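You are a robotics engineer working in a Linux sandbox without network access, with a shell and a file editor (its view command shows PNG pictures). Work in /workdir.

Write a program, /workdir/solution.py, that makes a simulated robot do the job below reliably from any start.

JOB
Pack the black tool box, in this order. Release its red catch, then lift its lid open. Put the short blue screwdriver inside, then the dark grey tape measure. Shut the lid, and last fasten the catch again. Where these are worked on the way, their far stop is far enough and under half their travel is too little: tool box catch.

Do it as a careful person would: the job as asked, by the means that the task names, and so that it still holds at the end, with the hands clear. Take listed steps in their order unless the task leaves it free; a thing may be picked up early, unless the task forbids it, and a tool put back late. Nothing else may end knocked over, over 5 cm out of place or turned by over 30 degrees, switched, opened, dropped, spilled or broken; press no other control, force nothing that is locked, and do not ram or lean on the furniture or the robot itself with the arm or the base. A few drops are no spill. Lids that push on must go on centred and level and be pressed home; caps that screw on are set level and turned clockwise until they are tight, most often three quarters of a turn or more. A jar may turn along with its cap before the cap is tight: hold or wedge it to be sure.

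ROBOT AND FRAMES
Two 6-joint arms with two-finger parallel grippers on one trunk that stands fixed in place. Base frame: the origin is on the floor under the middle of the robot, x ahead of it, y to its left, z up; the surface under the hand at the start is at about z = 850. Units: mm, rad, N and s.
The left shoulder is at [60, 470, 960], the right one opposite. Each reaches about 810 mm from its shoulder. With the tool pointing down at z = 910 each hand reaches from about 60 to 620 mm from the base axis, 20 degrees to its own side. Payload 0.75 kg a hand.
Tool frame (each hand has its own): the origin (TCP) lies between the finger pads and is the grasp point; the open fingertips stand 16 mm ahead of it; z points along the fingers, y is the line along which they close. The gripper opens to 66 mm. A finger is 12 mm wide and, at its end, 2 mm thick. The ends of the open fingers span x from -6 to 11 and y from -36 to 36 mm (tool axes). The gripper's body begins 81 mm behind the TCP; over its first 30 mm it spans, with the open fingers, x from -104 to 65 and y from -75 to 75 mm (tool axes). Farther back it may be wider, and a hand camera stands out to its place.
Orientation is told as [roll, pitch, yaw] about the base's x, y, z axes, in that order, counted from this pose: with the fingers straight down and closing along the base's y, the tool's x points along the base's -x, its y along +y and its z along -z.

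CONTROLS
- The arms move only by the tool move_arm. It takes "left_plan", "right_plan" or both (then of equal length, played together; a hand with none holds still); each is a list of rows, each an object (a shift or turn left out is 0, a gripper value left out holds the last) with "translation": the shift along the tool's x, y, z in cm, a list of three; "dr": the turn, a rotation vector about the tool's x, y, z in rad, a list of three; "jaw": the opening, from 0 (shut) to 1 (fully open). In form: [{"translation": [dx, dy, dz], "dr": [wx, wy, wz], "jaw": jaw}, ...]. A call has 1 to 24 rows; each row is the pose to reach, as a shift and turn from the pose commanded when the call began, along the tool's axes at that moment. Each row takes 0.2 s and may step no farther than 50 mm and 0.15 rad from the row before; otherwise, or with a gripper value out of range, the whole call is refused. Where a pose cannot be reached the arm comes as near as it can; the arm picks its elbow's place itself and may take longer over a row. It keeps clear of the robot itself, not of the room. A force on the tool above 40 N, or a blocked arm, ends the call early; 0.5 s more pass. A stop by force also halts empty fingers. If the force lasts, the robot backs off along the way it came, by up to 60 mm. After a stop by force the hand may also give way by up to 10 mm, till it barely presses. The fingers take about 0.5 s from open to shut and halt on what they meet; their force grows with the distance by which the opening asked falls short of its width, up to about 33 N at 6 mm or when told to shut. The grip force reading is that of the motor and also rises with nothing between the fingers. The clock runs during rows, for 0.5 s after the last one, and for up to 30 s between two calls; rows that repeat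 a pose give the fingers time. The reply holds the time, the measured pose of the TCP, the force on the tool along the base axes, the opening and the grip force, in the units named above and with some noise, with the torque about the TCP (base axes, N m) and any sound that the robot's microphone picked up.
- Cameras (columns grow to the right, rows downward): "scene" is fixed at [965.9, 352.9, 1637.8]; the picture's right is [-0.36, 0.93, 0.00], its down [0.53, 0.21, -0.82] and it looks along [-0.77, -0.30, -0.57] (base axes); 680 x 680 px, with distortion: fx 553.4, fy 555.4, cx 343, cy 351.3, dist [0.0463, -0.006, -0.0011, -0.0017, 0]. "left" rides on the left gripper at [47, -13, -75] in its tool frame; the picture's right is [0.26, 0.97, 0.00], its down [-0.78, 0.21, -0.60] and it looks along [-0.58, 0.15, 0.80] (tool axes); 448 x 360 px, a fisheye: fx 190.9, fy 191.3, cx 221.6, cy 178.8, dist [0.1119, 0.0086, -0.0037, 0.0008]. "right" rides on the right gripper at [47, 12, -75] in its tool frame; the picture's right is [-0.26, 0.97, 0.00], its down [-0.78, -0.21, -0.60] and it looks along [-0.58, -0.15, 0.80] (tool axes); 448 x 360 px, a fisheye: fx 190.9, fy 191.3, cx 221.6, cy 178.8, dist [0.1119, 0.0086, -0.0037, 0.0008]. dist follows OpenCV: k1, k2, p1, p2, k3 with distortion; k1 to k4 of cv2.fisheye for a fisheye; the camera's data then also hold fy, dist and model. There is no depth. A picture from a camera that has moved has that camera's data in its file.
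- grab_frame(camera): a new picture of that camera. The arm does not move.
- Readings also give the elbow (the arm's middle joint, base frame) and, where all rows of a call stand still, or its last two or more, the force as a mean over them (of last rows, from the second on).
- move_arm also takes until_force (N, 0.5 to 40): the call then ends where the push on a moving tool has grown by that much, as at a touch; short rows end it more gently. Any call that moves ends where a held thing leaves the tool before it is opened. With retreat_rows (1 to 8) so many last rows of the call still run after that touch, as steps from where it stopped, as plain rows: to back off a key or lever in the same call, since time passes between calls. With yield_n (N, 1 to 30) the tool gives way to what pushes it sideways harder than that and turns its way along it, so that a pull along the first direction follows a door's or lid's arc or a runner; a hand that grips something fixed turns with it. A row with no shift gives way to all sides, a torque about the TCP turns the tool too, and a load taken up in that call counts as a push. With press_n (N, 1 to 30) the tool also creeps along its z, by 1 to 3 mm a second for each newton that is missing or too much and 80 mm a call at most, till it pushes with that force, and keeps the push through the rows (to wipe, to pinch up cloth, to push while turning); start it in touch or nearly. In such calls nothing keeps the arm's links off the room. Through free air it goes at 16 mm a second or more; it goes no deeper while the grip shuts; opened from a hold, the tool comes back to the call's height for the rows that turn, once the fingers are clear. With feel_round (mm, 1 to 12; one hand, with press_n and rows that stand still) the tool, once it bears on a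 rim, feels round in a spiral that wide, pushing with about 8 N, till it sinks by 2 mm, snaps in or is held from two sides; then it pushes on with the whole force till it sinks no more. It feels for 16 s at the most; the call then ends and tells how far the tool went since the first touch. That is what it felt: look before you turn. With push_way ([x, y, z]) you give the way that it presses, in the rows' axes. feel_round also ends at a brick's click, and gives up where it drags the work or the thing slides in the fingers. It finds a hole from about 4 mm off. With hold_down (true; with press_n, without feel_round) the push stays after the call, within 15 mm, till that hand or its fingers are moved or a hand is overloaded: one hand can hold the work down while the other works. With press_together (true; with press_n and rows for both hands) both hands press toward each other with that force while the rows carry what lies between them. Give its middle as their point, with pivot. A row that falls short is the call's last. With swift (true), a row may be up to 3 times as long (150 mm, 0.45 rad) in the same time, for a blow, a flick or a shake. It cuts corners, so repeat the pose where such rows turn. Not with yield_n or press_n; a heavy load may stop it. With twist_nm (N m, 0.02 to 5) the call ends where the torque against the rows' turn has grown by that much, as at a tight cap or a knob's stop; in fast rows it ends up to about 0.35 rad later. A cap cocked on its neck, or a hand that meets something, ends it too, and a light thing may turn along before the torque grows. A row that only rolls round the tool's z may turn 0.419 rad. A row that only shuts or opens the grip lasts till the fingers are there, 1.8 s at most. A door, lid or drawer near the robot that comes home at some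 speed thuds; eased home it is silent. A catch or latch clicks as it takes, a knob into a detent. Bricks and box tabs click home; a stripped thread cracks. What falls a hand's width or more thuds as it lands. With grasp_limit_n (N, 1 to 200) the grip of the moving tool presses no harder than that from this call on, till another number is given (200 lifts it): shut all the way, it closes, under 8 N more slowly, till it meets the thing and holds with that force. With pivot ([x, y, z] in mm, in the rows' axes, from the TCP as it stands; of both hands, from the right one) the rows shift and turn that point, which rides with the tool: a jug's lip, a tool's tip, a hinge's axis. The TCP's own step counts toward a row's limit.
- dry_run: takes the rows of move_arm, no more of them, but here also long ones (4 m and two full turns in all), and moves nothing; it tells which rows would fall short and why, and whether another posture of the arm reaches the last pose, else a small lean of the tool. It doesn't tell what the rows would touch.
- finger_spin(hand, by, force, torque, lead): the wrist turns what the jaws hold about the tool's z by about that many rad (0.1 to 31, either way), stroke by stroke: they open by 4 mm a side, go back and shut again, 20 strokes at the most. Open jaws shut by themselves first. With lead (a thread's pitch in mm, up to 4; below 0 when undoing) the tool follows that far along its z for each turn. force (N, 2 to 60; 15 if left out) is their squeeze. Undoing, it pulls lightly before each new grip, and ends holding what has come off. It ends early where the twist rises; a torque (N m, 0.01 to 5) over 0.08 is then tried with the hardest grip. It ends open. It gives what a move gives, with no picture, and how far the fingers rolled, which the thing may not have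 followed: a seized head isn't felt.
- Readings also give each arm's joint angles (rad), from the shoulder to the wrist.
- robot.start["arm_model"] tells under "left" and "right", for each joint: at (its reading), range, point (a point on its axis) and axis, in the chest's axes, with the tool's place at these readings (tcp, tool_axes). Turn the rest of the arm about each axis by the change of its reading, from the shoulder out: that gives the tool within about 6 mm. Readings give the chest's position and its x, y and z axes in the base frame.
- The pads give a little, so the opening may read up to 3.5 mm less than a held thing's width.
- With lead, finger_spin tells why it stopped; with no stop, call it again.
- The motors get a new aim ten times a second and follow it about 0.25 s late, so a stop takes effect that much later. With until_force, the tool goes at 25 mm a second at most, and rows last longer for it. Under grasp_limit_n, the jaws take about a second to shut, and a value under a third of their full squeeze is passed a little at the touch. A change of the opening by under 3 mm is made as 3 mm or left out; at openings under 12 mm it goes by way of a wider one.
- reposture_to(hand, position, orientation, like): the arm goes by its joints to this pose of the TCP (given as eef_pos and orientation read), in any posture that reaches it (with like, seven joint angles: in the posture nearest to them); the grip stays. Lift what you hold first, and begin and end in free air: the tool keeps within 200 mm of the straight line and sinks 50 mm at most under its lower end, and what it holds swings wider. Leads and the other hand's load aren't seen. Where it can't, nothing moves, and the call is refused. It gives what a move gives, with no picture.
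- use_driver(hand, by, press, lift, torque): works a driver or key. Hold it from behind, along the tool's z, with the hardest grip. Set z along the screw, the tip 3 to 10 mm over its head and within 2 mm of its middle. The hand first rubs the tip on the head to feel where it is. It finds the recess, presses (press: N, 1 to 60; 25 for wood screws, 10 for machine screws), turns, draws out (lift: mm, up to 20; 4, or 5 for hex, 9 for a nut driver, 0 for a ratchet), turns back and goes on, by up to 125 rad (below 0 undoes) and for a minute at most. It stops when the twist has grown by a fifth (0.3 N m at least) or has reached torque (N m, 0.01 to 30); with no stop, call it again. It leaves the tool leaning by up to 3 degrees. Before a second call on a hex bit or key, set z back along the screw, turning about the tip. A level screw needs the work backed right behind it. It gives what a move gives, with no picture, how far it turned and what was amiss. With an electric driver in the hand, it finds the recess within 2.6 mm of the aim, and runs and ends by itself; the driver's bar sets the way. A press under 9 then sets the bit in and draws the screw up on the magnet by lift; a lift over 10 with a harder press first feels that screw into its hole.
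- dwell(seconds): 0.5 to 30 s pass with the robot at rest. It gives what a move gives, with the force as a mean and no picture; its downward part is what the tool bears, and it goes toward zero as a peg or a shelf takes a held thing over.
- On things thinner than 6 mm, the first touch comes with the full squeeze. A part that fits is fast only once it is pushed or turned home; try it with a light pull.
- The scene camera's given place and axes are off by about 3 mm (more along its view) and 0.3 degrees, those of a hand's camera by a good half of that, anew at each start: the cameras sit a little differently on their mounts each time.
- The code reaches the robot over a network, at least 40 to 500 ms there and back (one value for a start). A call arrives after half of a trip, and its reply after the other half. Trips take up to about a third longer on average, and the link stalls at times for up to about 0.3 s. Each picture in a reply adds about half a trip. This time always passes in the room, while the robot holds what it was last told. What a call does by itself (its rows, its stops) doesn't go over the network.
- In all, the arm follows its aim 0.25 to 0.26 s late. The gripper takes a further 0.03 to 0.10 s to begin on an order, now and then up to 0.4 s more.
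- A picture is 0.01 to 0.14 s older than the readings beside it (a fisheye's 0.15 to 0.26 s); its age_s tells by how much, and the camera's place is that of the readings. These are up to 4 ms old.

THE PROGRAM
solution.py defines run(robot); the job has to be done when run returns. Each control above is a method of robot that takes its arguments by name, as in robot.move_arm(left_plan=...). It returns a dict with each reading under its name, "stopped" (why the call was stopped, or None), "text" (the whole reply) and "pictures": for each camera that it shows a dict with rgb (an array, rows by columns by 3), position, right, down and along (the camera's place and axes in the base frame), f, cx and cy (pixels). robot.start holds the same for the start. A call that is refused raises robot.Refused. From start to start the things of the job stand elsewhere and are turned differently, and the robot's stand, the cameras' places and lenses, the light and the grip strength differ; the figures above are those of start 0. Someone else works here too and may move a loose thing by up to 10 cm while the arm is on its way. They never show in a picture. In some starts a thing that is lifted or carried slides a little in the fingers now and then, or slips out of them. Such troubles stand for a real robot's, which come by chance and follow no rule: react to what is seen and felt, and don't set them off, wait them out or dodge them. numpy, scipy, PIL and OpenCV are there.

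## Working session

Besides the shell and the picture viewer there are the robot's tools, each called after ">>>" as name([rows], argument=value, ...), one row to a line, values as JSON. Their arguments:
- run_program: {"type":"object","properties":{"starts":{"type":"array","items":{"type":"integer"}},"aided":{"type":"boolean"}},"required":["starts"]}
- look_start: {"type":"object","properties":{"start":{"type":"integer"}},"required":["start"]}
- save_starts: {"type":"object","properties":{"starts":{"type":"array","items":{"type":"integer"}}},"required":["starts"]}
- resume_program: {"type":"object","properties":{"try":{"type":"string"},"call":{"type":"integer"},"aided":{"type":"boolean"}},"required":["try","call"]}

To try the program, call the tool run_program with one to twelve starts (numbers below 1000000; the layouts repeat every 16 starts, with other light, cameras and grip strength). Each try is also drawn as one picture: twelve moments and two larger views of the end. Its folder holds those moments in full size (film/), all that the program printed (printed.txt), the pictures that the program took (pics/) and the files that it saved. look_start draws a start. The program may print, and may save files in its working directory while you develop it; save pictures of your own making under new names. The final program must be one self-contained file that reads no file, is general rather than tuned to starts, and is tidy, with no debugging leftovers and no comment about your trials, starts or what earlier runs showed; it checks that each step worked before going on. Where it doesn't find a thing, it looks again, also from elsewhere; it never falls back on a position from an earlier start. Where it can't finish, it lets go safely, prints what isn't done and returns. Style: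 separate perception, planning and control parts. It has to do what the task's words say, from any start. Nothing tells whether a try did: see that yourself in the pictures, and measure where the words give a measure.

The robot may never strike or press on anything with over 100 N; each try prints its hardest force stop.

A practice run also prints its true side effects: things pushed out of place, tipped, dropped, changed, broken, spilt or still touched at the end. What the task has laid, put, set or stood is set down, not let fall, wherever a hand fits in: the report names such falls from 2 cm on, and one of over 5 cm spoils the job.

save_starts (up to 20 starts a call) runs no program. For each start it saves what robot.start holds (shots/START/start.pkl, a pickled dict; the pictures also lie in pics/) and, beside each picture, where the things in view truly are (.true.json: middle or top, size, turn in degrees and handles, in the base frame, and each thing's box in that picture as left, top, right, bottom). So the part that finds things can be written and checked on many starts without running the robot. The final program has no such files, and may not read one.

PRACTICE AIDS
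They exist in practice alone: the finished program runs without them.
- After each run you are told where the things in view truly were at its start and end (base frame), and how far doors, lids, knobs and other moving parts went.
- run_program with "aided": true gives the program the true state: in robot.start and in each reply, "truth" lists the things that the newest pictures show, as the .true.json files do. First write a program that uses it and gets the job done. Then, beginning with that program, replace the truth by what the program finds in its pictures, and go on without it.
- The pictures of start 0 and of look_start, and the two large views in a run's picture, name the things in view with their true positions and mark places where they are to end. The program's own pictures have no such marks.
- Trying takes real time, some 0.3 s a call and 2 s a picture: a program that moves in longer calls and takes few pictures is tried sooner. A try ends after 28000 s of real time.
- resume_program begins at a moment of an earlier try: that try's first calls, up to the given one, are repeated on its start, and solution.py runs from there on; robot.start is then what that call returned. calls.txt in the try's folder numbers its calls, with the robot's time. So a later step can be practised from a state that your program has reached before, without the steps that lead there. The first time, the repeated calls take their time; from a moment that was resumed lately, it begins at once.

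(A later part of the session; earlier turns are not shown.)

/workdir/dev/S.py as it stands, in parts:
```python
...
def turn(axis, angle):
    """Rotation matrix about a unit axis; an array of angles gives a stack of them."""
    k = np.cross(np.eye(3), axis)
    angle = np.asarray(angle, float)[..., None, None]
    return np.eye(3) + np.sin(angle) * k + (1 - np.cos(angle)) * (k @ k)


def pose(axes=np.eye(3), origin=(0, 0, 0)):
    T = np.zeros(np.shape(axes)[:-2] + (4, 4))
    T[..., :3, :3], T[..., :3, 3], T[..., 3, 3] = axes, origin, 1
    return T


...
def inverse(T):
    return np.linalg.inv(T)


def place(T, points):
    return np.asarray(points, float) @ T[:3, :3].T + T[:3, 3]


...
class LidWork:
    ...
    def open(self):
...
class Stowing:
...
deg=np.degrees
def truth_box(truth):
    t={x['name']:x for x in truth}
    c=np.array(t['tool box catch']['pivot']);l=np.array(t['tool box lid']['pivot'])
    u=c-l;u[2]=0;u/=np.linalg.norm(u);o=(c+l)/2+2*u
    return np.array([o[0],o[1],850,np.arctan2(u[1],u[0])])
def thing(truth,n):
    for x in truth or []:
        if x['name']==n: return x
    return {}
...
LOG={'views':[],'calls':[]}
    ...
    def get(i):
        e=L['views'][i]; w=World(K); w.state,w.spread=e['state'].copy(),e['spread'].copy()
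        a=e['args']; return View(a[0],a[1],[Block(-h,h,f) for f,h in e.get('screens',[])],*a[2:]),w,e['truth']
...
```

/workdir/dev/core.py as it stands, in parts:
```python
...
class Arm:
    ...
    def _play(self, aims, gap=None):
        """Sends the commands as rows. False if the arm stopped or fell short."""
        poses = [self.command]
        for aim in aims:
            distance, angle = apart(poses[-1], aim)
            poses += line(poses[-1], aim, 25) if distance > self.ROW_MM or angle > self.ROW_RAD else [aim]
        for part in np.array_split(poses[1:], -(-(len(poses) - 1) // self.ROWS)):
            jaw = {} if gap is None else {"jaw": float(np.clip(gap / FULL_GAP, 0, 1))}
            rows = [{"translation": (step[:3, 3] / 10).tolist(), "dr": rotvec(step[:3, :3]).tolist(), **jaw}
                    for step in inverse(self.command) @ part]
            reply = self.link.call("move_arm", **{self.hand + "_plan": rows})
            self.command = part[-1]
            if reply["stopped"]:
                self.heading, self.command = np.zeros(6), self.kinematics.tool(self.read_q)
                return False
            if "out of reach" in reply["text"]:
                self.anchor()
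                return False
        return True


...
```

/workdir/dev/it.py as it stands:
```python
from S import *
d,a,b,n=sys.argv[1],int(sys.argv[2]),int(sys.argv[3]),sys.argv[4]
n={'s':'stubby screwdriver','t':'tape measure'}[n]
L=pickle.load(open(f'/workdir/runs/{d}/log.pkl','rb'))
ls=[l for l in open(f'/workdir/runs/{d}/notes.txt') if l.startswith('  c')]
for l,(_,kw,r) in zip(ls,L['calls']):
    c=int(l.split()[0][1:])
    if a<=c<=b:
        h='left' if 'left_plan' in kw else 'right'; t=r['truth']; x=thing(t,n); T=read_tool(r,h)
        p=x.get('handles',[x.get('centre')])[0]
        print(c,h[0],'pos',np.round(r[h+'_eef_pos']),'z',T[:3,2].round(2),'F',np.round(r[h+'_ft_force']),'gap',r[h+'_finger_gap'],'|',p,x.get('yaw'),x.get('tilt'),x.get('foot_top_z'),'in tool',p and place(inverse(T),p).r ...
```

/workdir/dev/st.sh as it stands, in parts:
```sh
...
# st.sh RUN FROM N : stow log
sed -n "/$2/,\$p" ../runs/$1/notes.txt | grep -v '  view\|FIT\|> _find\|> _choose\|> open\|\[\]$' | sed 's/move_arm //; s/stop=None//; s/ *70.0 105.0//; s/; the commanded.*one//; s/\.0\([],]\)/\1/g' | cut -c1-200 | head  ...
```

```bash
cd /workdir/dev; cat > ds.py <<'EOF'
from S import *
# compact story of the stowing in a run
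d=sys.argv[1]; L=pickle.load(open(f'/workdir/runs/{d}/log.pkl','rb')); calls=iter(L['calls']); item=None; r=None; on=False; n=0
lo,hi=(int(sys.argv[2]),int(sys.argv[3])) if len(sys.argv)>2 else (0,9999)
def where():
    t=r['truth']; x=thing(t,item)
    if not x: return '?'
    try: b=truth_box(t); LOG['b']=b
    except Exception: b=LOG['b']
    B=pose(turn(Z,b[3]),b[:3]); p=place(inverse(B),x.get('handles',[x['centre']])[0])
    return f"{p.round().astype(int).tolist()} yaw{(x['yaw']-deg(b[3])+180)%360-180:.0f} tilt{x['tilt']} box{b[:2].round().astype(int).tolist()}"
for l in open(f'/workdir/runs/{d}/notes.txt'):
    l=l.rstrip()
    if l.startswith('  c'):
        r=next(calls)[2]; n=int(l.split()[0][1:])
        if on and r['stopped'] and lo<=n<=hi: print('    STOP',n,r['stopped'][:75])
    if l.startswith('> stow'): item='stubby screwdriver' if 'screw' in l else 'tape measure'; on=True
    if not on or not lo<=n<=hi: continue
    if l.startswith('> FORCED'): print(n,'DROP')
    elif l.startswith('  grip'): print(n,' ',l.strip()[:75],where())
    elif l.startswith(('> _drag','> RESULT','> _release')): print(n,' ',l[2:24],where(),'gap',r['left_finger_gap'],r['right_finger_gap'])
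EOF
for s in 52 34; do python ds.py 015_start$s; done
```

```text
50   grip ('left', 33.0, [[0.0, 0.0, -1.0], [-0.0, 0.0, 17.5]]) [-66, -335, 16] yaw80 tilt0 box[299, -52]
60 DROP
61   grip ('left', 6.0, [[0.0, 0.5, -0.87], [48.0, -7.13, 22.36]]) [-54, -175, 19] yaw114 tilt0 box[299, -52]
72   _release [9, -114, 24] yaw109 tilt29 box[299, -52] gap 5.0 40.0
74   RESULT ok [25, -109, 19] yaw116 tilt22 box[299, -52] gap 20.0 40.0
80   grip ('left', 33.0, [[-0.34, 0.2, -0.92], [3.14, -1.79, 24.94]]) [25, -109, 19] yaw116 tilt22 box[299, -52]
82   grip ('left', 33.0, [[0.0, -0.21, -0.98], [-0.0, 1.35, 22.87]]) [25, -109, 19] yaw116 tilt22 box[299, -52]
94 DROP
95   grip ('left', 6.0, [[-0.34, 0.47, -0.81], [53.22, -7.16, 22.41]]) [-72, -170, 21] yaw91 tilt114 box[299, -52]
107   _release [-30, -145, 30] yaw80 tilt130 box[299, -52] gap 5.0 40.0
109   RESULT ok [-45, -142, 19] yaw63 tilt166 box[299, -52] gap 20.0 40.0
119   grip ('left', 33.0, [[-0.34, 0.2, -0.92], [3.14, -1.79, 24.94]]) [-45, -142, 19] yaw63 tilt166 box[299, -52]
132 DROP
133   grip ('left', 53.0, [[-0.21, -0.49, -0.85], [10.78, 11.26, 36.0]]) [-34, -175, 19] yaw-11 tilt22 box[299, -52]
145   _release [-30, -116, 21] yaw-4 tilt47 box[299, -52] gap 49.1 40.0
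147   RESULT ok [-31, -108, 19] yaw-5 tilt22 box[299, -52] gap 66.1 40.0
150   grip ('right', 32.0, [[0.0, 0.0, -1.0], [0.0, 0.0, 42.0]]) [-32, 298, 33] yaw-71 tilt1 box[299, -52]
161 DROP
162   grip ('right', 32.0, [[0.0, 0.21, -0.98], [0.0, 0.0, 52.0]]) [-30, 121, 36] yaw95 tilt1 box[299, -52]
175   _release [8, 91, 42] yaw90 tilt6 box[299, -52] gap 66.1 32.6
177   RESULT ok [12, 89, 36] yaw97 tilt1 box[299, -52] gap 66.1 45.5
181   grip ('right', 32.0, [[-0.0, 0.0, -1.0], [0.0, 0.0, 42.0]]) [12, 89, 36] yaw97 tilt1 box[299, -52]
195 DROP
199   grip None [35, 163, 36] yaw176 tilt1 box[299, -52]
199   _drag tape measure [35, 163, 36] yaw176 tilt1 box[299, -52] gap 66.1 53.6
207   grip ('right', 32.0, [[-0.0, 0.0, -1.0], [0.0, 0.0, 42.0]]) [0, 102, 36] yaw176 tilt1 box[299, -52]
218   _release [13, 92, 38] yaw-179 tilt1 box[299, -52] gap 66.1 31.7
220   RESULT ok [13, 92, 36] yaw-179 tilt1 box[299, -52] gap 66.1 45.5
224   grip ('right', 32.0, [[-0.0, 0.0, -1.0], [0.0, 0.0, 42.0]]) [13, 92, 36] yaw-179 tilt1 box[299, -52]
235 DROP
236   grip ('right', 32.0, [[0.26, -0.2, -0.94], [0.0, 0.0, 52.0]]) [-57, 138, 36] yaw-175 tilt1 box[299, -52]
251   _release [12, 89, 38] yaw-178 tilt6 box[299, -52] gap 66.1 32.4
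253   RESULT ok [12, 86, 36] yaw-178 tilt1 box[299, -52] gap 66.1 46.4
44   grip ('left', 33.0, [[-0.34, 0.0, -0.94], [1.13, -0.0, 19.61]]) [53, -452, 16] yaw135 tilt0 box[423, -52]
55 DROP
56   grip ('left', 53.0, [[-0.37, 0.0, -0.93], [15.17, -0.0, 39.2]]) [-33, -162, 19] yaw45 tilt0 box[423, -52]
58   grip ('left', 53.0, [[-0.37, -0.0, -0.93], [15.17, 0.0, 39.2]]) [-33, -162, 19] yaw45 tilt0 box[423, -52]
62   _drag screwdriver [-33, -162, 19] yaw45 tilt0 box[423, -52] gap 65.7 39.5
71   grip ('left', 53.0, [[-0.37, -0.0, -0.93], [15.17, 0.0, 39.2]]) [-33, -162, 19] yaw45 tilt0 box[423, -52]
76   grip ('right', 33.0, [[-0.64, -0.16, -0.75], [7.18, 1.78, 24.87]]) [-33, -162, 19] yaw45 tilt0 box[423, -52]
88   _release [-31, 120, 19] yaw-59 tilt11 box[423, -52] gap 66.1 33.4
90   RESULT ok [-29, 121, 19] yaw-59 tilt0 box[423, -52] gap 66.1 47.5
97   grip ('right', 33.0, [[-0.34, 0.0, -0.94], [1.13, -0.0, 19.61]]) [-29, 122, 19] yaw-59 tilt0 box[423, -52]
101   grip ('right', 33.0, [[-0.34, -0.2, -0.92], [3.14, 1.79, 24.94]]) [-29, 122, 19] yaw-59 tilt0 box[423, -52]
111 DROP
114   grip ('right', 53.0, [[0.0, 0.26, -0.97], [6.0, -3.56, 29.78]]) [40, 103, 19] yaw-70 tilt22 box[423, -52]
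128   _release [7, 87, 23] yaw-73 tilt11 box[423, -52] gap 66.1 52.8
130   RESULT ok [9, 89, 19] yaw-74 tilt0 box[423, -52] gap 66.1 66.1
144   grip ('right', 33.0, [[0.0, 0.21, -0.98], [-0.0, -1.35, 22.87]]) [9, 89, 19] yaw-74 tilt0 box[423, -52]
155 DROP
158   grip ('right', 33.0, [[-0.34, -0.38, -0.86], [4.33, 4.83, 27.36]]) [-24, 168, 19] yaw-111 tilt22 box[423, -52]
169   _release [-9, 114, 22] yaw-73 tilt46 box[423, -52] gap 66.1 35.7
171   RESULT ok [-3, 115, 19] yaw-70 tilt22 box[423, -52] gap 66.1 46.7
175   grip None [37, 348, 33] yaw-71 tilt1 box[423, -52]
175   _drag tape measure [37, 348, 33] yaw-71 tilt1 box[423, -52] gap 66.1 65.7
184   grip None [35, 372, 33] yaw-71 tilt1 box[423, -52]
184   _drag tape measure [35, 372, 33] yaw-71 tilt1 box[423, -52] gap 66.1 33.1
    STOP 187 stopped in row 8 (right hand): the force on the tool passed its limit at 40
193   grip None [28, 400, 33] yaw-70 tilt1 box[423, -52]
193   _drag tape measure [28, 400, 33] yaw-70 tilt1 box[423, -52] gap 66.1 33.1
200   grip None [25, 424, 33] yaw-70 tilt1 box[423, -52]
200   _drag tape measure [25, 424, 33] yaw-70 tilt1 box[423, -52] gap 66.1 33.1
209   grip None [21, 447, 33] yaw-70 tilt1 box[423, -52]
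209   _drag tape measure [21, 447, 33] yaw-70 tilt1 box[423, -52] gap 66.1 33.1
217   grip None [17, 467, 33] yaw-70 tilt1 box[423, -52]
217   _drag tape measure [17, 467, 33] yaw-70 tilt1 box[423, -52] gap 66.1 33.1
226   grip None [13, 488, 33] yaw-70 tilt1 box[423, -52]
226   _drag tape measure [13, 488, 33] yaw-70 tilt1 box[423, -52] gap 66.1 33.1
235   grip None [10, 512, 33] yaw-70 tilt1 box[423, -52]
235   _drag tape measure [10, 512, 33] yaw-70 tilt1 box[423, -52] gap 66.1 33.1
244   grip None [6, 536, 33] yaw-70 tilt1 box[423, -52]
244   _drag tape measure [6, 536, 33] yaw-70 tilt1 box[423, -52] gap 66.1 33.1
254   grip None [3, 561, 33] yaw-70 tilt1 box[423, -52]
254   _drag tape measure [3, 561, 33] yaw-70 tilt1 box[423, -52] gap 66.1 33.1
263   grip None [0, 585, 33] yaw-70 tilt1 box[423, -52]
263   _drag tape measure [0, 585, 33] yaw-70 tilt1 box[423, -52] gap 66.1 33.1
272   grip None [-5, 610, 33] yaw-70 tilt1 box[423, -52]
272   _drag tape measure [-5, 610, 33] yaw-70 tilt1 box[423, -52] gap 66.1 33.1
281   RESULT TROUBLE the tap [-8, 634, 33] yaw-69 tilt1 box[423, -52] gap 66.1 33.1
```

```bash
cd /workdir/dev; python ds.py 015_start56; python ds.py 015_start57 | cut -c1-150 | head -60
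```

```text
50   grip ('left', 33.0, [[0.0, 0.0, -1.0], [-0.0, 0.0, 17.5]]) [33, -329, 16] yaw153 tilt0 box[382, 15]
60 DROP
61   grip ('left', 53.0, [[-0.21, -0.25, -0.94], [10.31, 5.24, 36.07]]) [74, -94, 20] yaw123 tilt78 box[382, 15]
77   _release [32, -93, 23] yaw-172 tilt64 box[382, 15] gap 49.8 56.0
79   RESULT ok [33, -98, 20] yaw-174 tilt78 box[382, 15] gap 65.7 56.0
85   grip ('left', 33.0, [[-0.34, 0.0, -0.94], [1.13, -0.0, 19.61]]) [33, -98, 20] yaw-174 tilt78 box[382, 15]
98 DROP
99   grip ('left', 33.0, [[0.34, 0.2, -0.92], [-3.14, -1.79, 24.94]]) [-5, -144, 20] yaw-161 tilt100 box[382, 15]
110   _release [-7, -96, 22] yaw-117 tilt88 box[382, 15] gap 31.5 56.0
112   RESULT ok [-11, -95, 20] yaw-116 tilt100 box[382, 15] gap 46.5 56.0
116   grip ('left', 33.0, [[-0.0, -0.21, -0.98], [0.0, 1.35, 22.87]]) [-11, -95, 20] yaw-116 tilt100 box[382, 15]
129 DROP
130   grip ('left', 33.0, [[-0.0, 0.41, -0.91], [0.0, -4.81, 27.3]]) [57, -82, 20] yaw-53 tilt78 box[382, 15]
144   _release [15, -93, 22] yaw167 tilt102 box[382, 15] gap 33.4 56.0
146   RESULT ok [14, -96, 21] yaw165 tilt114 box[382, 15] gap 47.3 56.0
150   grip ('right', 32.0, [[-0.0, 0.0, -1.0], [0.0, 0.0, 52.0]]) [84, 260, 33] yaw3 tilt1 box[382, 15]
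159 DROP
160   grip ('right', 32.0, [[0.0, 0.0, -1.0], [0.0, 0.0, 52.0]]) [-36, 120, 36] yaw-8 tilt1 box[382, 15]
174   _release [33, 83, 37] yaw-0 tilt0 box[382, 15] gap 47.3 31.7
176   RESULT ok [33, 83, 36] yaw-1 tilt1 box[382, 15] gap 47.3 45.8
180   grip ('right', 32.0, [[0.0, 0.0, -1.0], [0.0, 0.0, 42.0]]) [33, 83, 36] yaw-1 tilt1 box[382, 15]
192 DROP
193   grip ('right', 32.0, [[-0.26, 0.0, -0.97], [0.0, 0.0, 52.0]]) [-7, 119, 36] yaw-17 tilt1 box[382, 15]
208   _release [37, 34, 46] yaw-12 tilt1 box[382, 15] gap 47.3 31.7
210   RESULT ok [38, 46, 40] yaw-14 tilt24 box[382, 15] gap 47.3 45.8
222   grip ('right', 32.0, [[-0.26, 0.0, -0.97], [0.0, 0.0, 42.0]]) [35, 33, 36] yaw-14 tilt1 box[382, 15]
224   grip ('right', 32.0, [[0.26, 0.0, -0.97], [0.0, 0.0, 42.0]]) [35, 33, 36] yaw-14 tilt1 box[382, 15]
227   _drag tape measure [35, 33, 36] yaw-14 tilt1 box[382, 15] gap 47.3 53.8
235   grip ('right', 32.0, [[-0.26, 0.0, -0.97], [0.0, 0.0, 42.0]]) [37, 32, 36] yaw-14 tilt1 box[382, 15]
237   grip ('right', 32.0, [[0.26, 0.0, -0.97], [0.0, 0.0, 42.0]]) [37, 32, 36] yaw-14 tilt1 box[382, 15]
240   _drag tape measure [37, 32, 36] yaw-14 tilt1 box[382, 15] gap 47.3 54.0
248   grip ('right', 32.0, [[-0.26, 0.0, -0.97], [0.0, 0.0, 42.0]]) [41, 33, 36] yaw-13 tilt1 box[382, 15]
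250   grip ('right', 32.0, [[-0.26, 0.0, -0.97], [0.0, 0.0, 42.0]]) [41, 33, 36] yaw-13 tilt1 box[382, 15]
256   _drag tape measure [41, 33, 36] yaw-13 tilt1 box[382, 15] gap 47.3 65.9
264   grip ('right', 32.0, [[-0.26, 0.0, -0.97], [0.0, 0.0, 42.0]]) [42, 33, 36] yaw-13 tilt1 box[382, 15]
269   grip ('right', 32.0, [[-0.26, 0.0, -0.97], [0.0, 0.0, 42.0]]) [42, 33, 36] yaw-13 tilt1 box[382, 15]
274   _drag tape measure [42, 33, 36] yaw-13 tilt1 box[382, 15] gap 47.3 65.9
284   RESULT LEFT [42, 33, 36] yaw-13 tilt1 box[382, 15] gap 47.3 33.1
46   grip ('left', 33.0, [[-0.34, 0.0, -0.94], [1.13, -0.0, 19.61]]) [9, -255, 16] yaw-119 tilt0 box[429, 12]
56 DROP
57   grip ('left', 53.0, [[-0.0, 0.26, -0.97], [6.0, -3.14, 28.23]]) [-6, -10, 19] yaw2 tilt156 box[429, 12]
72   _release [-8, -118, 26] yaw-1 tilt158 box[429, 12] gap 52.7 56.1
74   RESULT ok [-10, -116, 19] yaw-3 tilt166 box[429, 12] gap 66.0 56.1
86   grip ('left', 53.0, [[0.0, 0.0, -1.0], [6.0, -0.0, 28.0]]) [-10, -116, 19] yaw-3 tilt166 box[429, 12]
98 DROP
99   grip ('left', 33.0, [[-0.0, -0.21, -0.98], [0.0, 1.35, 22.87]]) [24, -133, 19] yaw89 tilt166 box[429, 12]
101   grip ('left', 53.0, [[-0.21, 0.0, -0.98], [9.83, -0.0, 34.51]]) [24, -133, 19] yaw89 tilt166 box[429, 12]
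115   _release [-27, -89, 25] yaw1 tilt161 box[429, 12] gap 51.0 56.1
117   RESULT ok [-28, -88, 19] yaw0 tilt166 box[429, 12] gap 66.0 56.1
123   grip ('left', 33.0, [[-0.34, 0.0, -0.94], [1.13, -0.0, 19.61]]) [-28, -88, 19] yaw0 tilt166 box[429, 12]
137 DROP
138   grip ('left', 33.0, [[0.0, 0.41, -0.91], [-0.0, -4.81, 27.3]]) [45, -156, 19] yaw-163 tilt166 box[429, 12]
151   _release [9, -89, 21] yaw-140 tilt153 box[429, 12] gap 35.0 56.1
153   RESULT ok [5, -85, 19] yaw-139 tilt166 box[429, 12] gap 46.9 56.1
156   grip ('right', 32.0, [[-0.0, 0.0, -1.0], [0.0, 0.0, 42.0]]) [-30, 307, 33] yaw-24 tilt1 box[429, 12]
170 DROP
171   grip ('right', 32.0, [[0.26, 0.0, -0.97], [0.0, 0.0, 52.0]]) [7, 128, 36] yaw167 tilt1 box[429, 12]
182   _release [10, 92, 42] yaw-180 tilt1 box[429, 12] gap 46.9 31.6
184   RESULT ok [10, 92, 36] yaw-180 tilt1 box[429, 12] gap 46.9 45.6
188   grip ('right', 32.0, [[0.26, 0.0, -0.97], [0.0, 0.0, 52.0]]) [10, 92, 36] yaw-180 tilt1 box[429, 12]
199 DROP
200   grip ('right', 32.0, [[0.26, -0.2, -0.94], [0.0, 0.0, 52.0]]) [-20, 143, 36] yaw174 tilt1 box[429, 12]
215   _release [27, 85, 45] yaw152 tilt8 box[429, 12] gap 46.9 33.0
217   RESULT ok [25, 80, 36] yaw152 tilt1 box[429, 12] gap 46.9 45.9
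223   grip ('right', 32.0, [[0.26, 0.0, -0.97], [0.0, 0.0, 42.0]]) [25, 80, 36] yaw152 tilt1 box[429, 12]
236 DROP
237   grip ('right', 32.0, [[-0.0, 0.0, -1.0], [0.0, 0.0, 52.0]]) [56, 155, 36] yaw-17 tilt1 box[429, 12]
    STOP 244 stopped in row 8 (right hand): the force on the tool passed its limit at 40
    STOP 246 stopped in row 2 (right hand): the force on the tool passed its limit at 51
251   grip None [54, 144, 36] yaw-17 tilt1 box[429, 12]
251   _drag tape measure [54, 144, 36] yaw-17 tilt1 box[429, 12] gap 46.9 54.1
260   grip ('left', 64.0, [[-0.5, 0.0, -0.87], [16.75, 0.0, 20.0]]) [45, 114, 19] yaw-12 tilt90 box[429, 12]
264   grip ('left', 64.0, [[-0.47, -0.17, -0.87], [15.74, 5.73, 20.0]]) [45, 114, 19] yaw-12 tilt90 box[429, 12]
    STOP 269 stopped in row 7 (left hand): the force on the tool passed its limit at 40 
    STOP 270 stopped in row 7 (left hand): the force on the tool passed its limit at 40 
    STOP 272 stopped in row 2 (left hand): the force on the tool passed its limit at 40 
    STOP 274 stopped in row 2 (left hand): the force on the tool passed its limit at 40 
277   _drag tape measure [45, 113, 19] yaw-11 tilt90 box[408, -6] gap 66.0 33.0
287   grip ('left', 64.0, [[-0.26, -0.09, -0.96], [15.74, 5.73, 20.0]]) [24, 55, 19] yaw-12 tilt90 box[408, -6]
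    STOP 293 stopped in row 2 (left hand): the force on the tool passed its limit at 42 
    STOP 295 stopped in row 2 (left hand): the force on the tool passed its limit at 40 
300   grip ('left', 64.0, [[-0.26, -0.09, -0.96], [15.74, 5.73, 20.0]]) [25, 55, 19] yaw-13 tilt90 box[409, -7]
    STOP 306 stopped in row 2 (left hand): the force on the tool passed its limit at 42 
    STOP 309 stopped in row 2 (left hand): the force on the tool passed its limit at 40 
312   _drag tape measure [24, 55, 19] yaw-12 tilt90 box[409, -9] gap 66.0 33.0
323   grip ('left', 64.0, [[-0.28, 0.0, -0.96], [16.75, 0.0, 20.0]]) [24, 48, 19] yaw-12 tilt90 box[409, -8]
336   _release [29, -156, 24] yaw-165 tilt93 box[410, 16] gap 64.9 33.0
359   grip ('left', 32.0, [[0.26, 0.39, -0.88], [0.0, 0.0, 52.0]]) [-59, -135, 36] yaw113 tilt1 box[412, 121]
382   grip None [-59, -135, 36] yaw113 tilt1 box[412, 121]
382   _drag tape measure [-59, -135, 36] yaw113 tilt1 box[412, 121] gap 66.0 66.0
382   RESULT TROUBLE the tap [-59, -135, 36] yaw113 tilt1 box[412, 121] gap 66.0 66.0
```

```bash
cd /workdir/dev; python it.py 015_start52 138 146 s | cut -c1-170;python it.py 015_start34 162 170 s | cut -c1-170; python it.py 015_start56 137 145 s | cut -c1-170; python it.py 015_start57 145 152 s | cut -c1-170
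```

```text
139 l pos [325. 113. 892.] z [ 0.26  0.48 -0.84] F [  7. -18.  -1.] gap 66.1 | [334.0, 122.0, 869.0] 169.0 22 [847.0, 892.0] in tool [ 4. -3. 26.] box [303.0, -52.0, 912.
140 l pos [325. 114. 892.] z [ 0.27  0.47 -0.84] F [  8. -19.   0.] gap 49.1 | [333.0, 123.0, 869.0] 169.0 22 [847.0, 892.0] in tool [ 3. -2. 25.] box [303.0, -52.0, 912.
141 l pos [325. 115. 918.] z [ 0.26  0.48 -0.84] F [ 1. -1. -9.] gap 49.1 | [332.0, 124.0, 896.0] 169.0 22 [874.0, 918.0] in tool [ 3. -1. 25.] box [303.0, -52.0, 912.0]
142 l pos [321.  70. 917.] z [ 0.21  0.02 -0.98] F [  9. -20.  -1.] gap 49.1 | [328.0, 68.0, 892.0] 176.0 52 [865.0, 918.0] in tool [ 3. -2. 25.] box [303.0, -52.0, 912.0
144 l pos [324.  67. 898.] z [ 0.21  0.01 -0.98] F [ 1. -4.  6.] gap 49.1 | [330.0, 64.0, 874.0] 175.0 52 [846.0, 900.0] in tool [ 3. -1. 25.] box [303.0, -52.0, 912.0]
145 l pos [324.  65. 896.] z [ 0.22 -0.   -0.98] F [ 4. -9. 15.] gap 49.1 | [330.0, 63.0, 871.0] 176.0 47 [844.0, 897.0] in tool [ 2. -1. 26.] box [303.0, -52.0, 912.0]
146 l pos [324.  65. 896.] z [ 0.22 -0.   -0.97] F [ 3. -3.  1.] gap 66.1 | [331.0, 55.0, 869.0] 175.0 22 [847.0, 892.0] in tool [10. -1. 28.] box [303.0, -52.0, 912.0]
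163 r pos [ 414. -222.  882.] z [ 0.14 -0.48 -0.87] F [3. 4. 7.] gap 55.1 | [418.0, -221.0, 869.0] 59.0 22 [847.0, 892.0] in tool [-7.  2. 12.] box [427.0, -53.0, 912.0]
164 r pos [ 414. -222.  880.] z [ 0.13 -0.48 -0.87] F [-10. -11.   4.] gap 54.7 | [418.0, -221.0, 869.0] 59.0 22 [847.0, 892.0] in tool [-7.  1.  9.] box [427.0, -53.0, 9
165 r pos [ 413. -222.  879.] z [ 0.13 -0.49 -0.86] F [-12. -12.   2.] gap 35.7 | [418.0, -221.0, 869.0] 60.0 22 [847.0, 892.0] in tool [-7.  1.  8.] box [427.0, -53.0, 9
166 r pos [ 413. -222.  907.] z [ 0.13 -0.49 -0.86] F [ -1.  -1. -10.] gap 35.7 | [418.0, -221.0, 897.0] 60.0 22 [875.0, 920.0] in tool [-7.  1.  8.] box [427.0, -53.0, 9
167 r pos [ 411. -170.  908.] z [ 0.02 -0.33 -0.94] F [-16. -17.  -3.] gap 35.7 | [411.0, -168.0, 897.0] 97.0 45 [873.0, 922.0] in tool [-6. -0. 10.] box [427.0, -53.0, 9
169 r pos [ 412. -168.  883.] z [ 0.02 -0.32 -0.95] F [4. 3. 6.] gap 35.7 | [412.0, -165.0, 872.0] 97.0 46 [848.0, 898.0] in tool [-7. -1. 10.] box [427.0, -53.0, 912.0]
170 r pos [ 412. -168.  883.] z [ 0.02 -0.32 -0.95] F [2. 3. 0.] gap 46.7 | [407.0, -166.0, 869.0] 100.0 25 [847.0, 893.0] in tool [-7.  4. 13.] box [427.0, -53.0, 912.0]
137 l pos [334. 105. 879.] z [-0.37 -0.16 -0.91] F [ 4. -4.  8.] gap 33.4 | [329.0, 101.0, 870.0] 121.0 78 [841.0, 894.0] in tool [-1. -2. 11.] box [386.0, 15.0, 912.0]
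138 l pos [334. 105. 905.] z [-0.38 -0.15 -0.91] F [ -0.  -0. -10.] gap 33.4 | [328.0, 102.0, 897.0] 121.0 78 [868.0, 920.0] in tool [-1. -3. 10.] box [386.0, 15.0, 912.0
139 l pos [346. 109. 899.] z [-0.26 -0.08 -0.96] F [10. -8. -6.] gap 33.4 | [342.0, 106.0, 890.0] 75.0 89 [849.0, 914.0] in tool [-2. -0.  9.] box [386.0, 15.0, 912.0]
140 l pos [361. 112. 900.] z [-0.13 -0.02 -0.99] F [ 5. -4. -8.] gap 33.4 | [358.0, 109.0, 891.0] 24.0 101 [850.0, 916.0] in tool [-2.  2.  9.] box [386.0, 15.0, 912.0]
141 l pos [374. 113. 904.] z [-0.01  0.03 -1.  ] F [ 6. -5. -7.] gap 33.4 | [373.0, 110.0, 895.0] -17.0 102 [863.0, 919.0] in tool [-0.  3.  9.] box [386.0, 15.0, 912.0]
143 l pos [374. 112. 890.] z [ 0.01  0.01 -1.  ] F [ 1. -2.  5.] gap 33.4 | [373.0, 109.0, 881.0] -17.0 102 [850.0, 904.0] in tool [-0.  4.  9.] box [386.0, 15.0, 912.0]
144 l pos [374. 112. 882.] z [ 0.01  0.01 -1.  ] F [ 2. -2.  6.] gap 33.4 | [373.0, 109.0, 872.0] -17.0 102 [841.0, 896.0] in tool [-0.  3.  9.] box [386.0, 15.0, 912.0]
145 l pos [374. 112. 880.] z [ 0.01  0.01 -1.  ] F [ 2. -2.  5.] gap 47.3 | [375.0, 112.0, 871.0] -19.0 114 [834.0, 898.0] in tool [ 1. -0. 10.] box [386.0, 15.0, 912.0]
145 l pos [398. 167. 882.] z [-0.13  0.4  -0.91] F [ 17. -18.  -2.] gap 54.7 | [396.0, 171.0, 869.0] 13.0 166 [835.0, 889.0] in tool [ 0. -1. 14.] box [433.0, 12.0, 912.0
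146 l pos [398. 167. 883.] z [-0.13  0.4  -0.91] F [ 14. -16.   0.] gap 35.0 | [397.0, 170.0, 869.0] 16.0 168 [837.0, 889.0] in tool [-0. -3. 14.] box [433.0, 12.0, 912.0
147 l pos [397. 168. 911.] z [-0.13  0.4  -0.91] F [ -2.   2. -10.] gap 35.0 | [396.0, 171.0, 897.0] 16.0 168 [865.0, 917.0] in tool [-0. -3. 14.] box [433.0, 12.0, 912.0
148 l pos [425. 105. 906.] z [-0.02  0.02 -1.  ] F [ 5. -6. -5.] gap 35.0 | [426.0, 104.0, 893.0] 36.0 154 [857.0, 918.0] in tool [-0. -2. 13.] box [433.0, 12.0, 912.0]
150 l pos [426. 103. 889.] z [-0.01  0.   -1.  ] F [ 4. -4.  5.] gap 35.0 | [427.0, 102.0, 875.0] 36.0 153 [839.0, 900.0] in tool [-1. -1. 14.] box [433.0, 12.0, 912.0]
151 l pos [426. 102. 885.] z [-0.  0. -1.] F [ 10. -10.  16.] gap 35.0 | [427.0, 102.0, 871.0] 36.0 153 [835.0, 896.0] in tool [-0. -1. 14.] box [433.0, 12.0, 912.0]
152 l pos [426. 102. 885.] z [-0.  0. -1.] F [ 1. -1.  0.] gap 46.9 | [431.0, 98.0, 870.0] 38.0 166 [834.0, 891.0] in tool [-1. -6. 15.] box [433.0, 12.0, 912.0]
```

```bash
cd /workdir/dev; sed -n '/c236 /,/c251 /p' ../runs/015_start57/notes.txt | grep -v '  view\|> _find' | sed 's/move_arm //; s/stop=None//; s/ *70.0 105.0//; s/; the commanded.*one//; s/\.0\([],]\)/\1/g' | cut -c1-150; python it.py 015_start57 238 250 t | cut -c1-170; python it.py 015_start57 323 360 t | cut -c1-175
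```

```text
  c236 r rows23 t468 pos[361, -138, 1050] F[18, 18, 5] gap31.6 g32.7
> FORCED DROP [ 18. 187. 197.]
  c237 r rows4 t470 pos[361, -139, 1055] F[13, 12, 3] gap53.7 g0.2   ['heard: thud']
  SEE tape [361, -138, 886] 159.0 1 [([359, -139], 159, 32)]
> _choose_grip tape measure 
  grip ('right', 32, [[-0, 0, -1], [0, 0, 52]])
> _pick tape measure  right 
  c239 r rows15 t476 pos[359, -138, 1044] F[16, 15, 7] gap53.7 g0.1
  c240 r rows14 t479 pos[358, -138, 1033] F[9, 9, 0] gap53.7 g0.1
  SEE tape [361, -138, 886] 159.0 1 [([360, -135], 168, 32)]
  c242 r rows4 t481 pos[361, -132, 966] F[3, 2, 6] gap53.7 g0.0
  SEE tape [361, -138, 886] 159.0 1 [([361, -135], 170, 32)]
  c244 r rows8 t484 pos[363, -125, 937] F[0, 1, 4] gap54.1 g1.0 stop=stopped in row 8 (right hand): the force on the tool passed its limit at 40 N (th
  c245 r rows3 t485 pos[363, -125, 937] F[4, 9, 30] gap53.7 g0.7
  c246 r rows2 t486 pos[364, -125, 938] F[1, 3, 5] gap54.1 g0.9 stop=stopped in row 2 (right hand): the force on the tool passed its limit at 51 N (th
  c247 r rows4 t488 pos[364, -126, 938] F[-0, 0, 0] gap0.0 g23.3
  c248 r rows4 t490 pos[364, -125, 938] F[1, 0, 1] gap53.7 g0.0
  c249 r rows8 t492 pos[361, -129, 1014] F[0, -1, -9] gap54.1 g0.1
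  SEE tape [364, -127, 886] 159.0 1 [([362, -128], 159, 32)]
> _choose_grip tape measure 
  c251 r rows14 t497 pos[304, -474, 1191] F[10, 1, 10] gap54.1 g0.0
239 r pos [ 359. -138. 1044.] z [-0.08  0.04 -1.  ] F [16. 15.  7.] gap 53.7 | [361.0, -138.0, 886.0] 159.0 1 [853.0, 920.0] in tool [ -1. -16. 157.] box [433.0, 12.0, 91
240 r pos [ 358. -138. 1033.] z [ 0.03 -0.   -1.  ] F [9. 9. 0.] gap 53.7 | [361.0, -138.0, 886.0] 159.0 1 [853.0, 920.0] in tool [  2.  -1. 147.] box [433.0, 12.0, 912.0
242 r pos [ 361. -132.  966.] z [ 0.03  0.   -1.  ] F [3. 2. 6.] gap 53.7 | [361.0, -138.0, 886.0] 159.0 1 [853.0, 920.0] in tool [ 2. -6. 80.] box [433.0, 12.0, 912.0]
244 r pos [ 363. -125.  937.] z [ 0.06  0.04 -1.  ] F [0. 1. 4.] gap 54.1 | [362.0, -137.0, 886.0] 159.0 1 [853.0, 920.0] in tool [  2. -14.  51.] box [433.0, 12.0, 912.0
245 r pos [ 363. -125.  937.] z [ 0.07  0.04 -1.  ] F [ 4.  9. 30.] gap 53.7 | [362.0, -137.0, 886.0] 159.0 1 [853.0, 920.0] in tool [  3. -14.  50.] box [433.0, 12.0, 91
246 r pos [ 364. -125.  938.] z [ 0.07  0.04 -1.  ] F [1. 3. 5.] gap 54.1 | [362.0, -136.0, 886.0] 159.0 1 [853.0, 920.0] in tool [  3. -14.  51.] box [433.0, 12.0, 912.0
247 r pos [ 364. -126.  938.] z [ 0.07  0.04 -1.  ] F [-0.  0.  0.] gap 0.0 | [364.0, -127.0, 886.0] 159.0 1 [853.0, 920.0] in tool [ 3. -4. 52.] box [433.0, 12.0, 912.0]
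248 r pos [ 364. -125.  938.] z [ 0.07  0.04 -1.  ] F [1. 0. 1.] gap 53.7 | [364.0, -127.0, 886.0] 159.0 1 [853.0, 920.0] in tool [ 3. -4. 52.] box [433.0, 12.0, 912.0]
249 r pos [ 361. -129. 1014.] z [ 0.08  0.05 -1.  ] F [ 0. -1. -9.] gap 54.1 | [364.0, -127.0, 886.0] 159.0 1 [853.0, 920.0] in tool [  7.  -6. 128.] box [433.0, 12.0, 91
323 r pos [ 304. -470. 1190.] z [ 0.01 -0.02 -1.  ] F [12.  1. 11.] gap 33.0 | [384.0, -56.0, 869.0] 167.0 90 [853.0, 885.0] in tool [-82. 420. 313.] box [413.0, -9.0, 912.0]
324 l pos [400.  14. 990.] z [-0.08 -0.25 -0.96] F [-18.  22.  -6.] gap 66.0 | [384.0, -56.0, 869.0] 167.0 90 [853.0, 885.0] in tool [ 37.  -5. 135.] box [413.0, -9.0, 912.0]
326 l pos [400.  -2. 928.] z [-0.07 -0.27 -0.96] F [ 5. -5.  6.] gap 66.0 | [384.0, -56.0, 869.0] 167.0 90 [853.0, 885.0] in tool [38.  2. 72.] box [413.0, -9.0, 912.0]
328 l pos [395. -16. 874.] z [-0.08 -0.25 -0.96] F [ 3. -3.  5.] gap 66.0 | [384.0, -56.0, 869.0] 167.0 90 [853.0, 885.0] in tool [39.  1. 16.] box [413.0, -9.0, 912.0]
329 l pos [391. -35. 873.] z [-0.08 -0.25 -0.96] F [-19.  26.  -2.] gap 66.0 | [384.0, -57.0, 869.0] 168.0 90 [853.0, 885.0] in tool [21.  1. 10.] box [413.0, -9.0, 912.0]
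330 l pos [391. -35. 873.] z [-0.08 -0.25 -0.96] F [-19.  25.   0.] gap 64.9 | [384.0, -58.0, 869.0] 167.0 90 [853.0, 885.0] in tool [22.  1. 10.] box [413.0, -9.0, 912.0]
331 l pos [389. -34. 894.] z [-0.08 -0.24 -0.97] F [ -2.   3. -11.] gap 64.9 | [383.0, -56.0, 890.0] 167.0 89 [873.0, 906.0] in tool [21.  1. 10.] box [413.0, -9.0, 912.0]
332 l pos [401.  -6. 939.] z [ 0.05 -0.2  -0.98] F [ 20. -26.  -0.] gap 64.9 | [381.0, -17.0, 930.0] 111.0 75 [898.0, 961.0] in tool [22. -2. 10.] box [413.0, -9.0, 912.0]
333 l pos [409.  40. 966.] z [ 0.14 -0.12 -0.98] F [ 14. -17.   0.] gap 64.9 | [393.0, 47.0, 953.0] 56.0 63 [923.0, 984.0] in tool [19. -3. 10.] box [413.0, -9.0, 912.0]
334 l pos [389. 145. 902.] z [-0.06  0.26 -0.96] F [  4. -12.   3.] gap 64.9 | [384.0, 163.0, 897.0] 10.0 92 [880.0, 915.0] in tool [16. -2. 10.] box [413.0, 5.0, 912.0]
336 l pos [393. 155. 878.] z [-0.07  0.28 -0.96] F [  2. -10.   6.] gap 64.9 | [388.0, 173.0, 874.0] 12.0 93 [856.0, 891.0] in tool [16. -2.  9.] box [414.0, 16.0, 912.0]
337 l pos [393. 155. 878.] z [-0.07  0.28 -0.96] F [ 4. -4.  0.] gap 66.0 | [388.0, 174.0, 870.0] 11.0 89 [853.0, 887.0] in tool [16. -1. 13.] box [414.0, 16.0, 912.0]
338 l pos [392. 157. 896.] z [-0.08  0.29 -0.95] F [ -3.  -4. -13.] gap 66.0 | [387.0, 175.0, 888.0] 11.0 90 [871.0, 905.0] in tool [15. -1. 13.] box [414.0, 17.0, 912.0]
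340 l pos [ 298.  471. 1194.] z [-0.01  0.02 -1.  ] F [12. -1. 10.] gap 66.0 | [496.0, 242.0, 886.0] -78.0 1 [853.0, 920.0] in tool [-201. -235.  301.] box [416.0, 121.0, 912.
341 r pos [ 309.  -54. 1100.] z [ 0.32  0.3  -0.9 ] F [ -7. -15.  -7.] gap 66.0 | [496.0, 242.0, 886.0] -78.0 1 [853.0, 920.0] in tool [-227.   17.  342.] box [416.0, 121.0, 9
343 r pos [ 346. -107. 1118.] z [ 0.17  0.15 -0.97] F [-12. -14. -12.] gap 66.0 | [496.0, 242.0, 886.0] -78.0 1 [853.0, 920.0] in tool [-319.   57.  305.] box [416.0, 121.0, 9
345 r pos [ 220. -107. 1117.] z [ 0.03  0.21 -0.98] F [ 8. 15.  8.] gap 66.0 | [496.0, 242.0, 886.0] -78.0 1 [853.0, 920.0] in tool [-385.  -95.  307.] box [416.0, 121.0, 912.
347 r pos [ 271. -275. 1123.] z [ 0.03 -0.   -1.  ] F [8. 8. 6.] gap 66.0 | [496.0, 242.0, 886.0] -78.0 1 [853.0, 920.0] in tool [-456.  329.  241.] box [416.0, 121.0, 912.0]
349 r pos [ 461. -272. 1119.] z [ 0.23 -0.01 -0.97] F [-16.  -8.  -9.] gap 66.0 | [496.0, 242.0, 886.0] -78.0 1 [853.0, 920.0] in tool [  7. 518. 228.] box [416.0, 121.0, 912.
351 r pos [ 380. -303. 1123.] z [ 0.02 -0.01 -1.  ] F [14.  9.  8.] gap 66.0 | [496.0, 242.0, 886.0] -78.0 1 [853.0, 920.0] in tool [-121.  546.  232.] box [416.0, 121.0, 912.
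353 r pos [ 428. -483. 1124.] z [ 0.02 -0.02 -1.  ] F [-15.   2. -10.] gap 66.0 | [496.0, 242.0, 886.0] -78.0 1 [853.0, 920.0] in tool [293. 671. 225.] box [416.0, 121.0, 912.
355 r pos [ 306. -472. 1188.] z [ 0.02 -0.02 -1.  ] F [11. -1. 10.] gap 66.0 | [496.0, 242.0, 886.0] -78.0 1 [853.0, 920.0] in tool [-194.  718.  291.] box [416.0, 121.0, 912.
357 l pos [ 359.  204. 1113.] z [ 0.13 -0.14 -0.98] F [-3.  4.  0.] gap 66.0 | [496.0, 242.0, 886.0] -78.0 1 [853.0, 920.0] in tool [-54. 115. 236.] box [416.0, 121.0, 912.0]
359 l pos [ 300.  472. 1189.] z [-0.01  0.   -1.  ] F [11. -0.  8.] gap 66.0 | [496.0, 242.0, 886.0] -78.0 1 [853.0, 920.0] in tool [-206. -226.  299.] box [416.0, 121.0, 912.
360 l pos [ 550.  338. 1009.] z [-0.09 -0.47 -0.88] F [-22.   2.  -6.] gap 54.1 | [496.0, 242.0, 886.0] -78.0 1 [853.0, 920.0] in tool [ 48. -11. 158.] box [416.0, 121.0, 912.
```

```bash
cd /workdir/dev; for r in 014_start56 014_start57 013_start57 013_start52 013_start56; do echo $r; python ds.py $r | grep -v RESULT | cut -c1-150 | sed 's/\[\[.*\]\])//' | head -9; done; python it.py 012_start43 73 73 t | cut -c1-170
```

```text
014_start56
48   grip ('left', 33.0,  [33, -330, 16] yaw153 tilt0 box[382, 14]
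59 DROP
62   grip ('left', 33.0,  [6, -110, 19] yaw149 tilt154 box[382, 14]
66   grip ('left', 6.0,  [6, -110, 19] yaw149 tilt154 box[382, 14]
69   grip ('left', 33.0,  [6, -110, 19] yaw149 tilt154 box[382, 14]
82   _release [9, -86, 19] yaw121 tilt165 box[382, 14] gap 36.3 56.0
87   grip ('right', 32.0,  [85, 259, 33] yaw3 tilt1 box[382, 14]
95 DROP
98   grip ('right', 32.0,  [80, 249, 33] yaw-6 tilt1 box[382, 14]
014_start57
46   grip ('left', 33.0,  [12, -255, 16] yaw-118 tilt0 box[431, 12]
53   grip ('left', 33.0,  [24, -322, 16] yaw-125 tilt0 box[431, 12]
62 DROP
66   grip ('left', 6.0,  [44, -111, 19] yaw-166 tilt154 box[431, 12]
77   _release [29, -91, 22] yaw180 tilt164 box[431, 12] gap 5.1 56.1
82   grip ('right', 32.0,  [-30, 306, 33] yaw-23 tilt1 box[431, 12]
90 DROP
93   grip ('right', 32.0,  [-44, 342, 33] yaw-25 tilt1 box[431, 12]
104   _release [26, 88, 37] yaw-0 tilt1 box[431, 12] gap 20.1 31.6
013_start57
46   grip ('left', 33.0,  [10, -255, 16] yaw-118 tilt0 box[430, 12]
54 DROP
58   grip ('left', 6.0,  [-38, -140, 19] yaw133 tilt166 box[430, 12]
61   grip ('left', 33.0,  [-38, -140, 19] yaw133 tilt166 box[430, 12]
66   grip ('left', 33.0,  [-38, -140, 19] yaw133 tilt166 box[430, 12]
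69   grip ('left', 33.0,  [-38, -140, 19] yaw133 tilt166 box[430, 12]
72   grip ('left', 33.0,  [-38, -140, 19] yaw133 tilt166 box[430, 12]
84   _release [7, -88, 21] yaw128 tilt154 box[430, 12] gap 35.4 56.1
89   grip ('right', 32.0,  [-30, 307, 33] yaw-23 tilt1 box[430, 12]
013_start52
51   grip ('left', 33.0,  [-67, -332, 16] yaw80 tilt0 box[300, -50]
59 DROP
66   grip ('right', 33.0,  [9, -145, 19] yaw148 tilt154 box[300, -50]
74   grip ('left', 33.0,  [9, -145, 19] yaw148 tilt154 box[300, -50]
75   grip ('left', 6.0,  [9, -145, 19] yaw148 tilt154 box[300, -50]
91   _release [8, -60, 22] yaw-104 tilt157 box[300, -50] gap 5.2 54.5
96   grip ('right', 32.0,  [-31, 300, 33] yaw-71 tilt1 box[300, -50]
104 DROP
107   grip ('right', 32.0,  [-71, 314, 33] yaw-49 tilt1 box[300, -50]
013_start56
49   grip ('left', 33.0,  [33, -330, 16] yaw153 tilt0 box[382, 14]
57 DROP
60   grip ('left', 33.0,  [4, -103, 20] yaw-126 tilt78 box[382, 14]
72   _release [-9, -88, 20] yaw-129 tilt79 box[382, 14] gap 29.1 56.0
77   grip ('right', 32.0,  [85, 259, 33] yaw3 tilt1 box[382, 14]
86 DROP
89   grip ('right', 64.0,  [117, 325, 16] yaw8 tilt90 box[382, 14]
92   grip ('right', 64.0,  [117, 325, 16] yaw8 tilt90 box[382, 14]
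95   grip ('right', 64.0,  [117, 325, 16] yaw8 tilt90 box[382, 14]
73 r pos [ 449. -207. 1111.] z [ 0.22  0.06 -0.97] F [-10.  -7. -10.] gap 0.0 | [447.0, -195.0, 869.0] -75.0 90 [853.0, 885.0] in tool [ 43.  34. 236.] box [486.0, -52.0,
```

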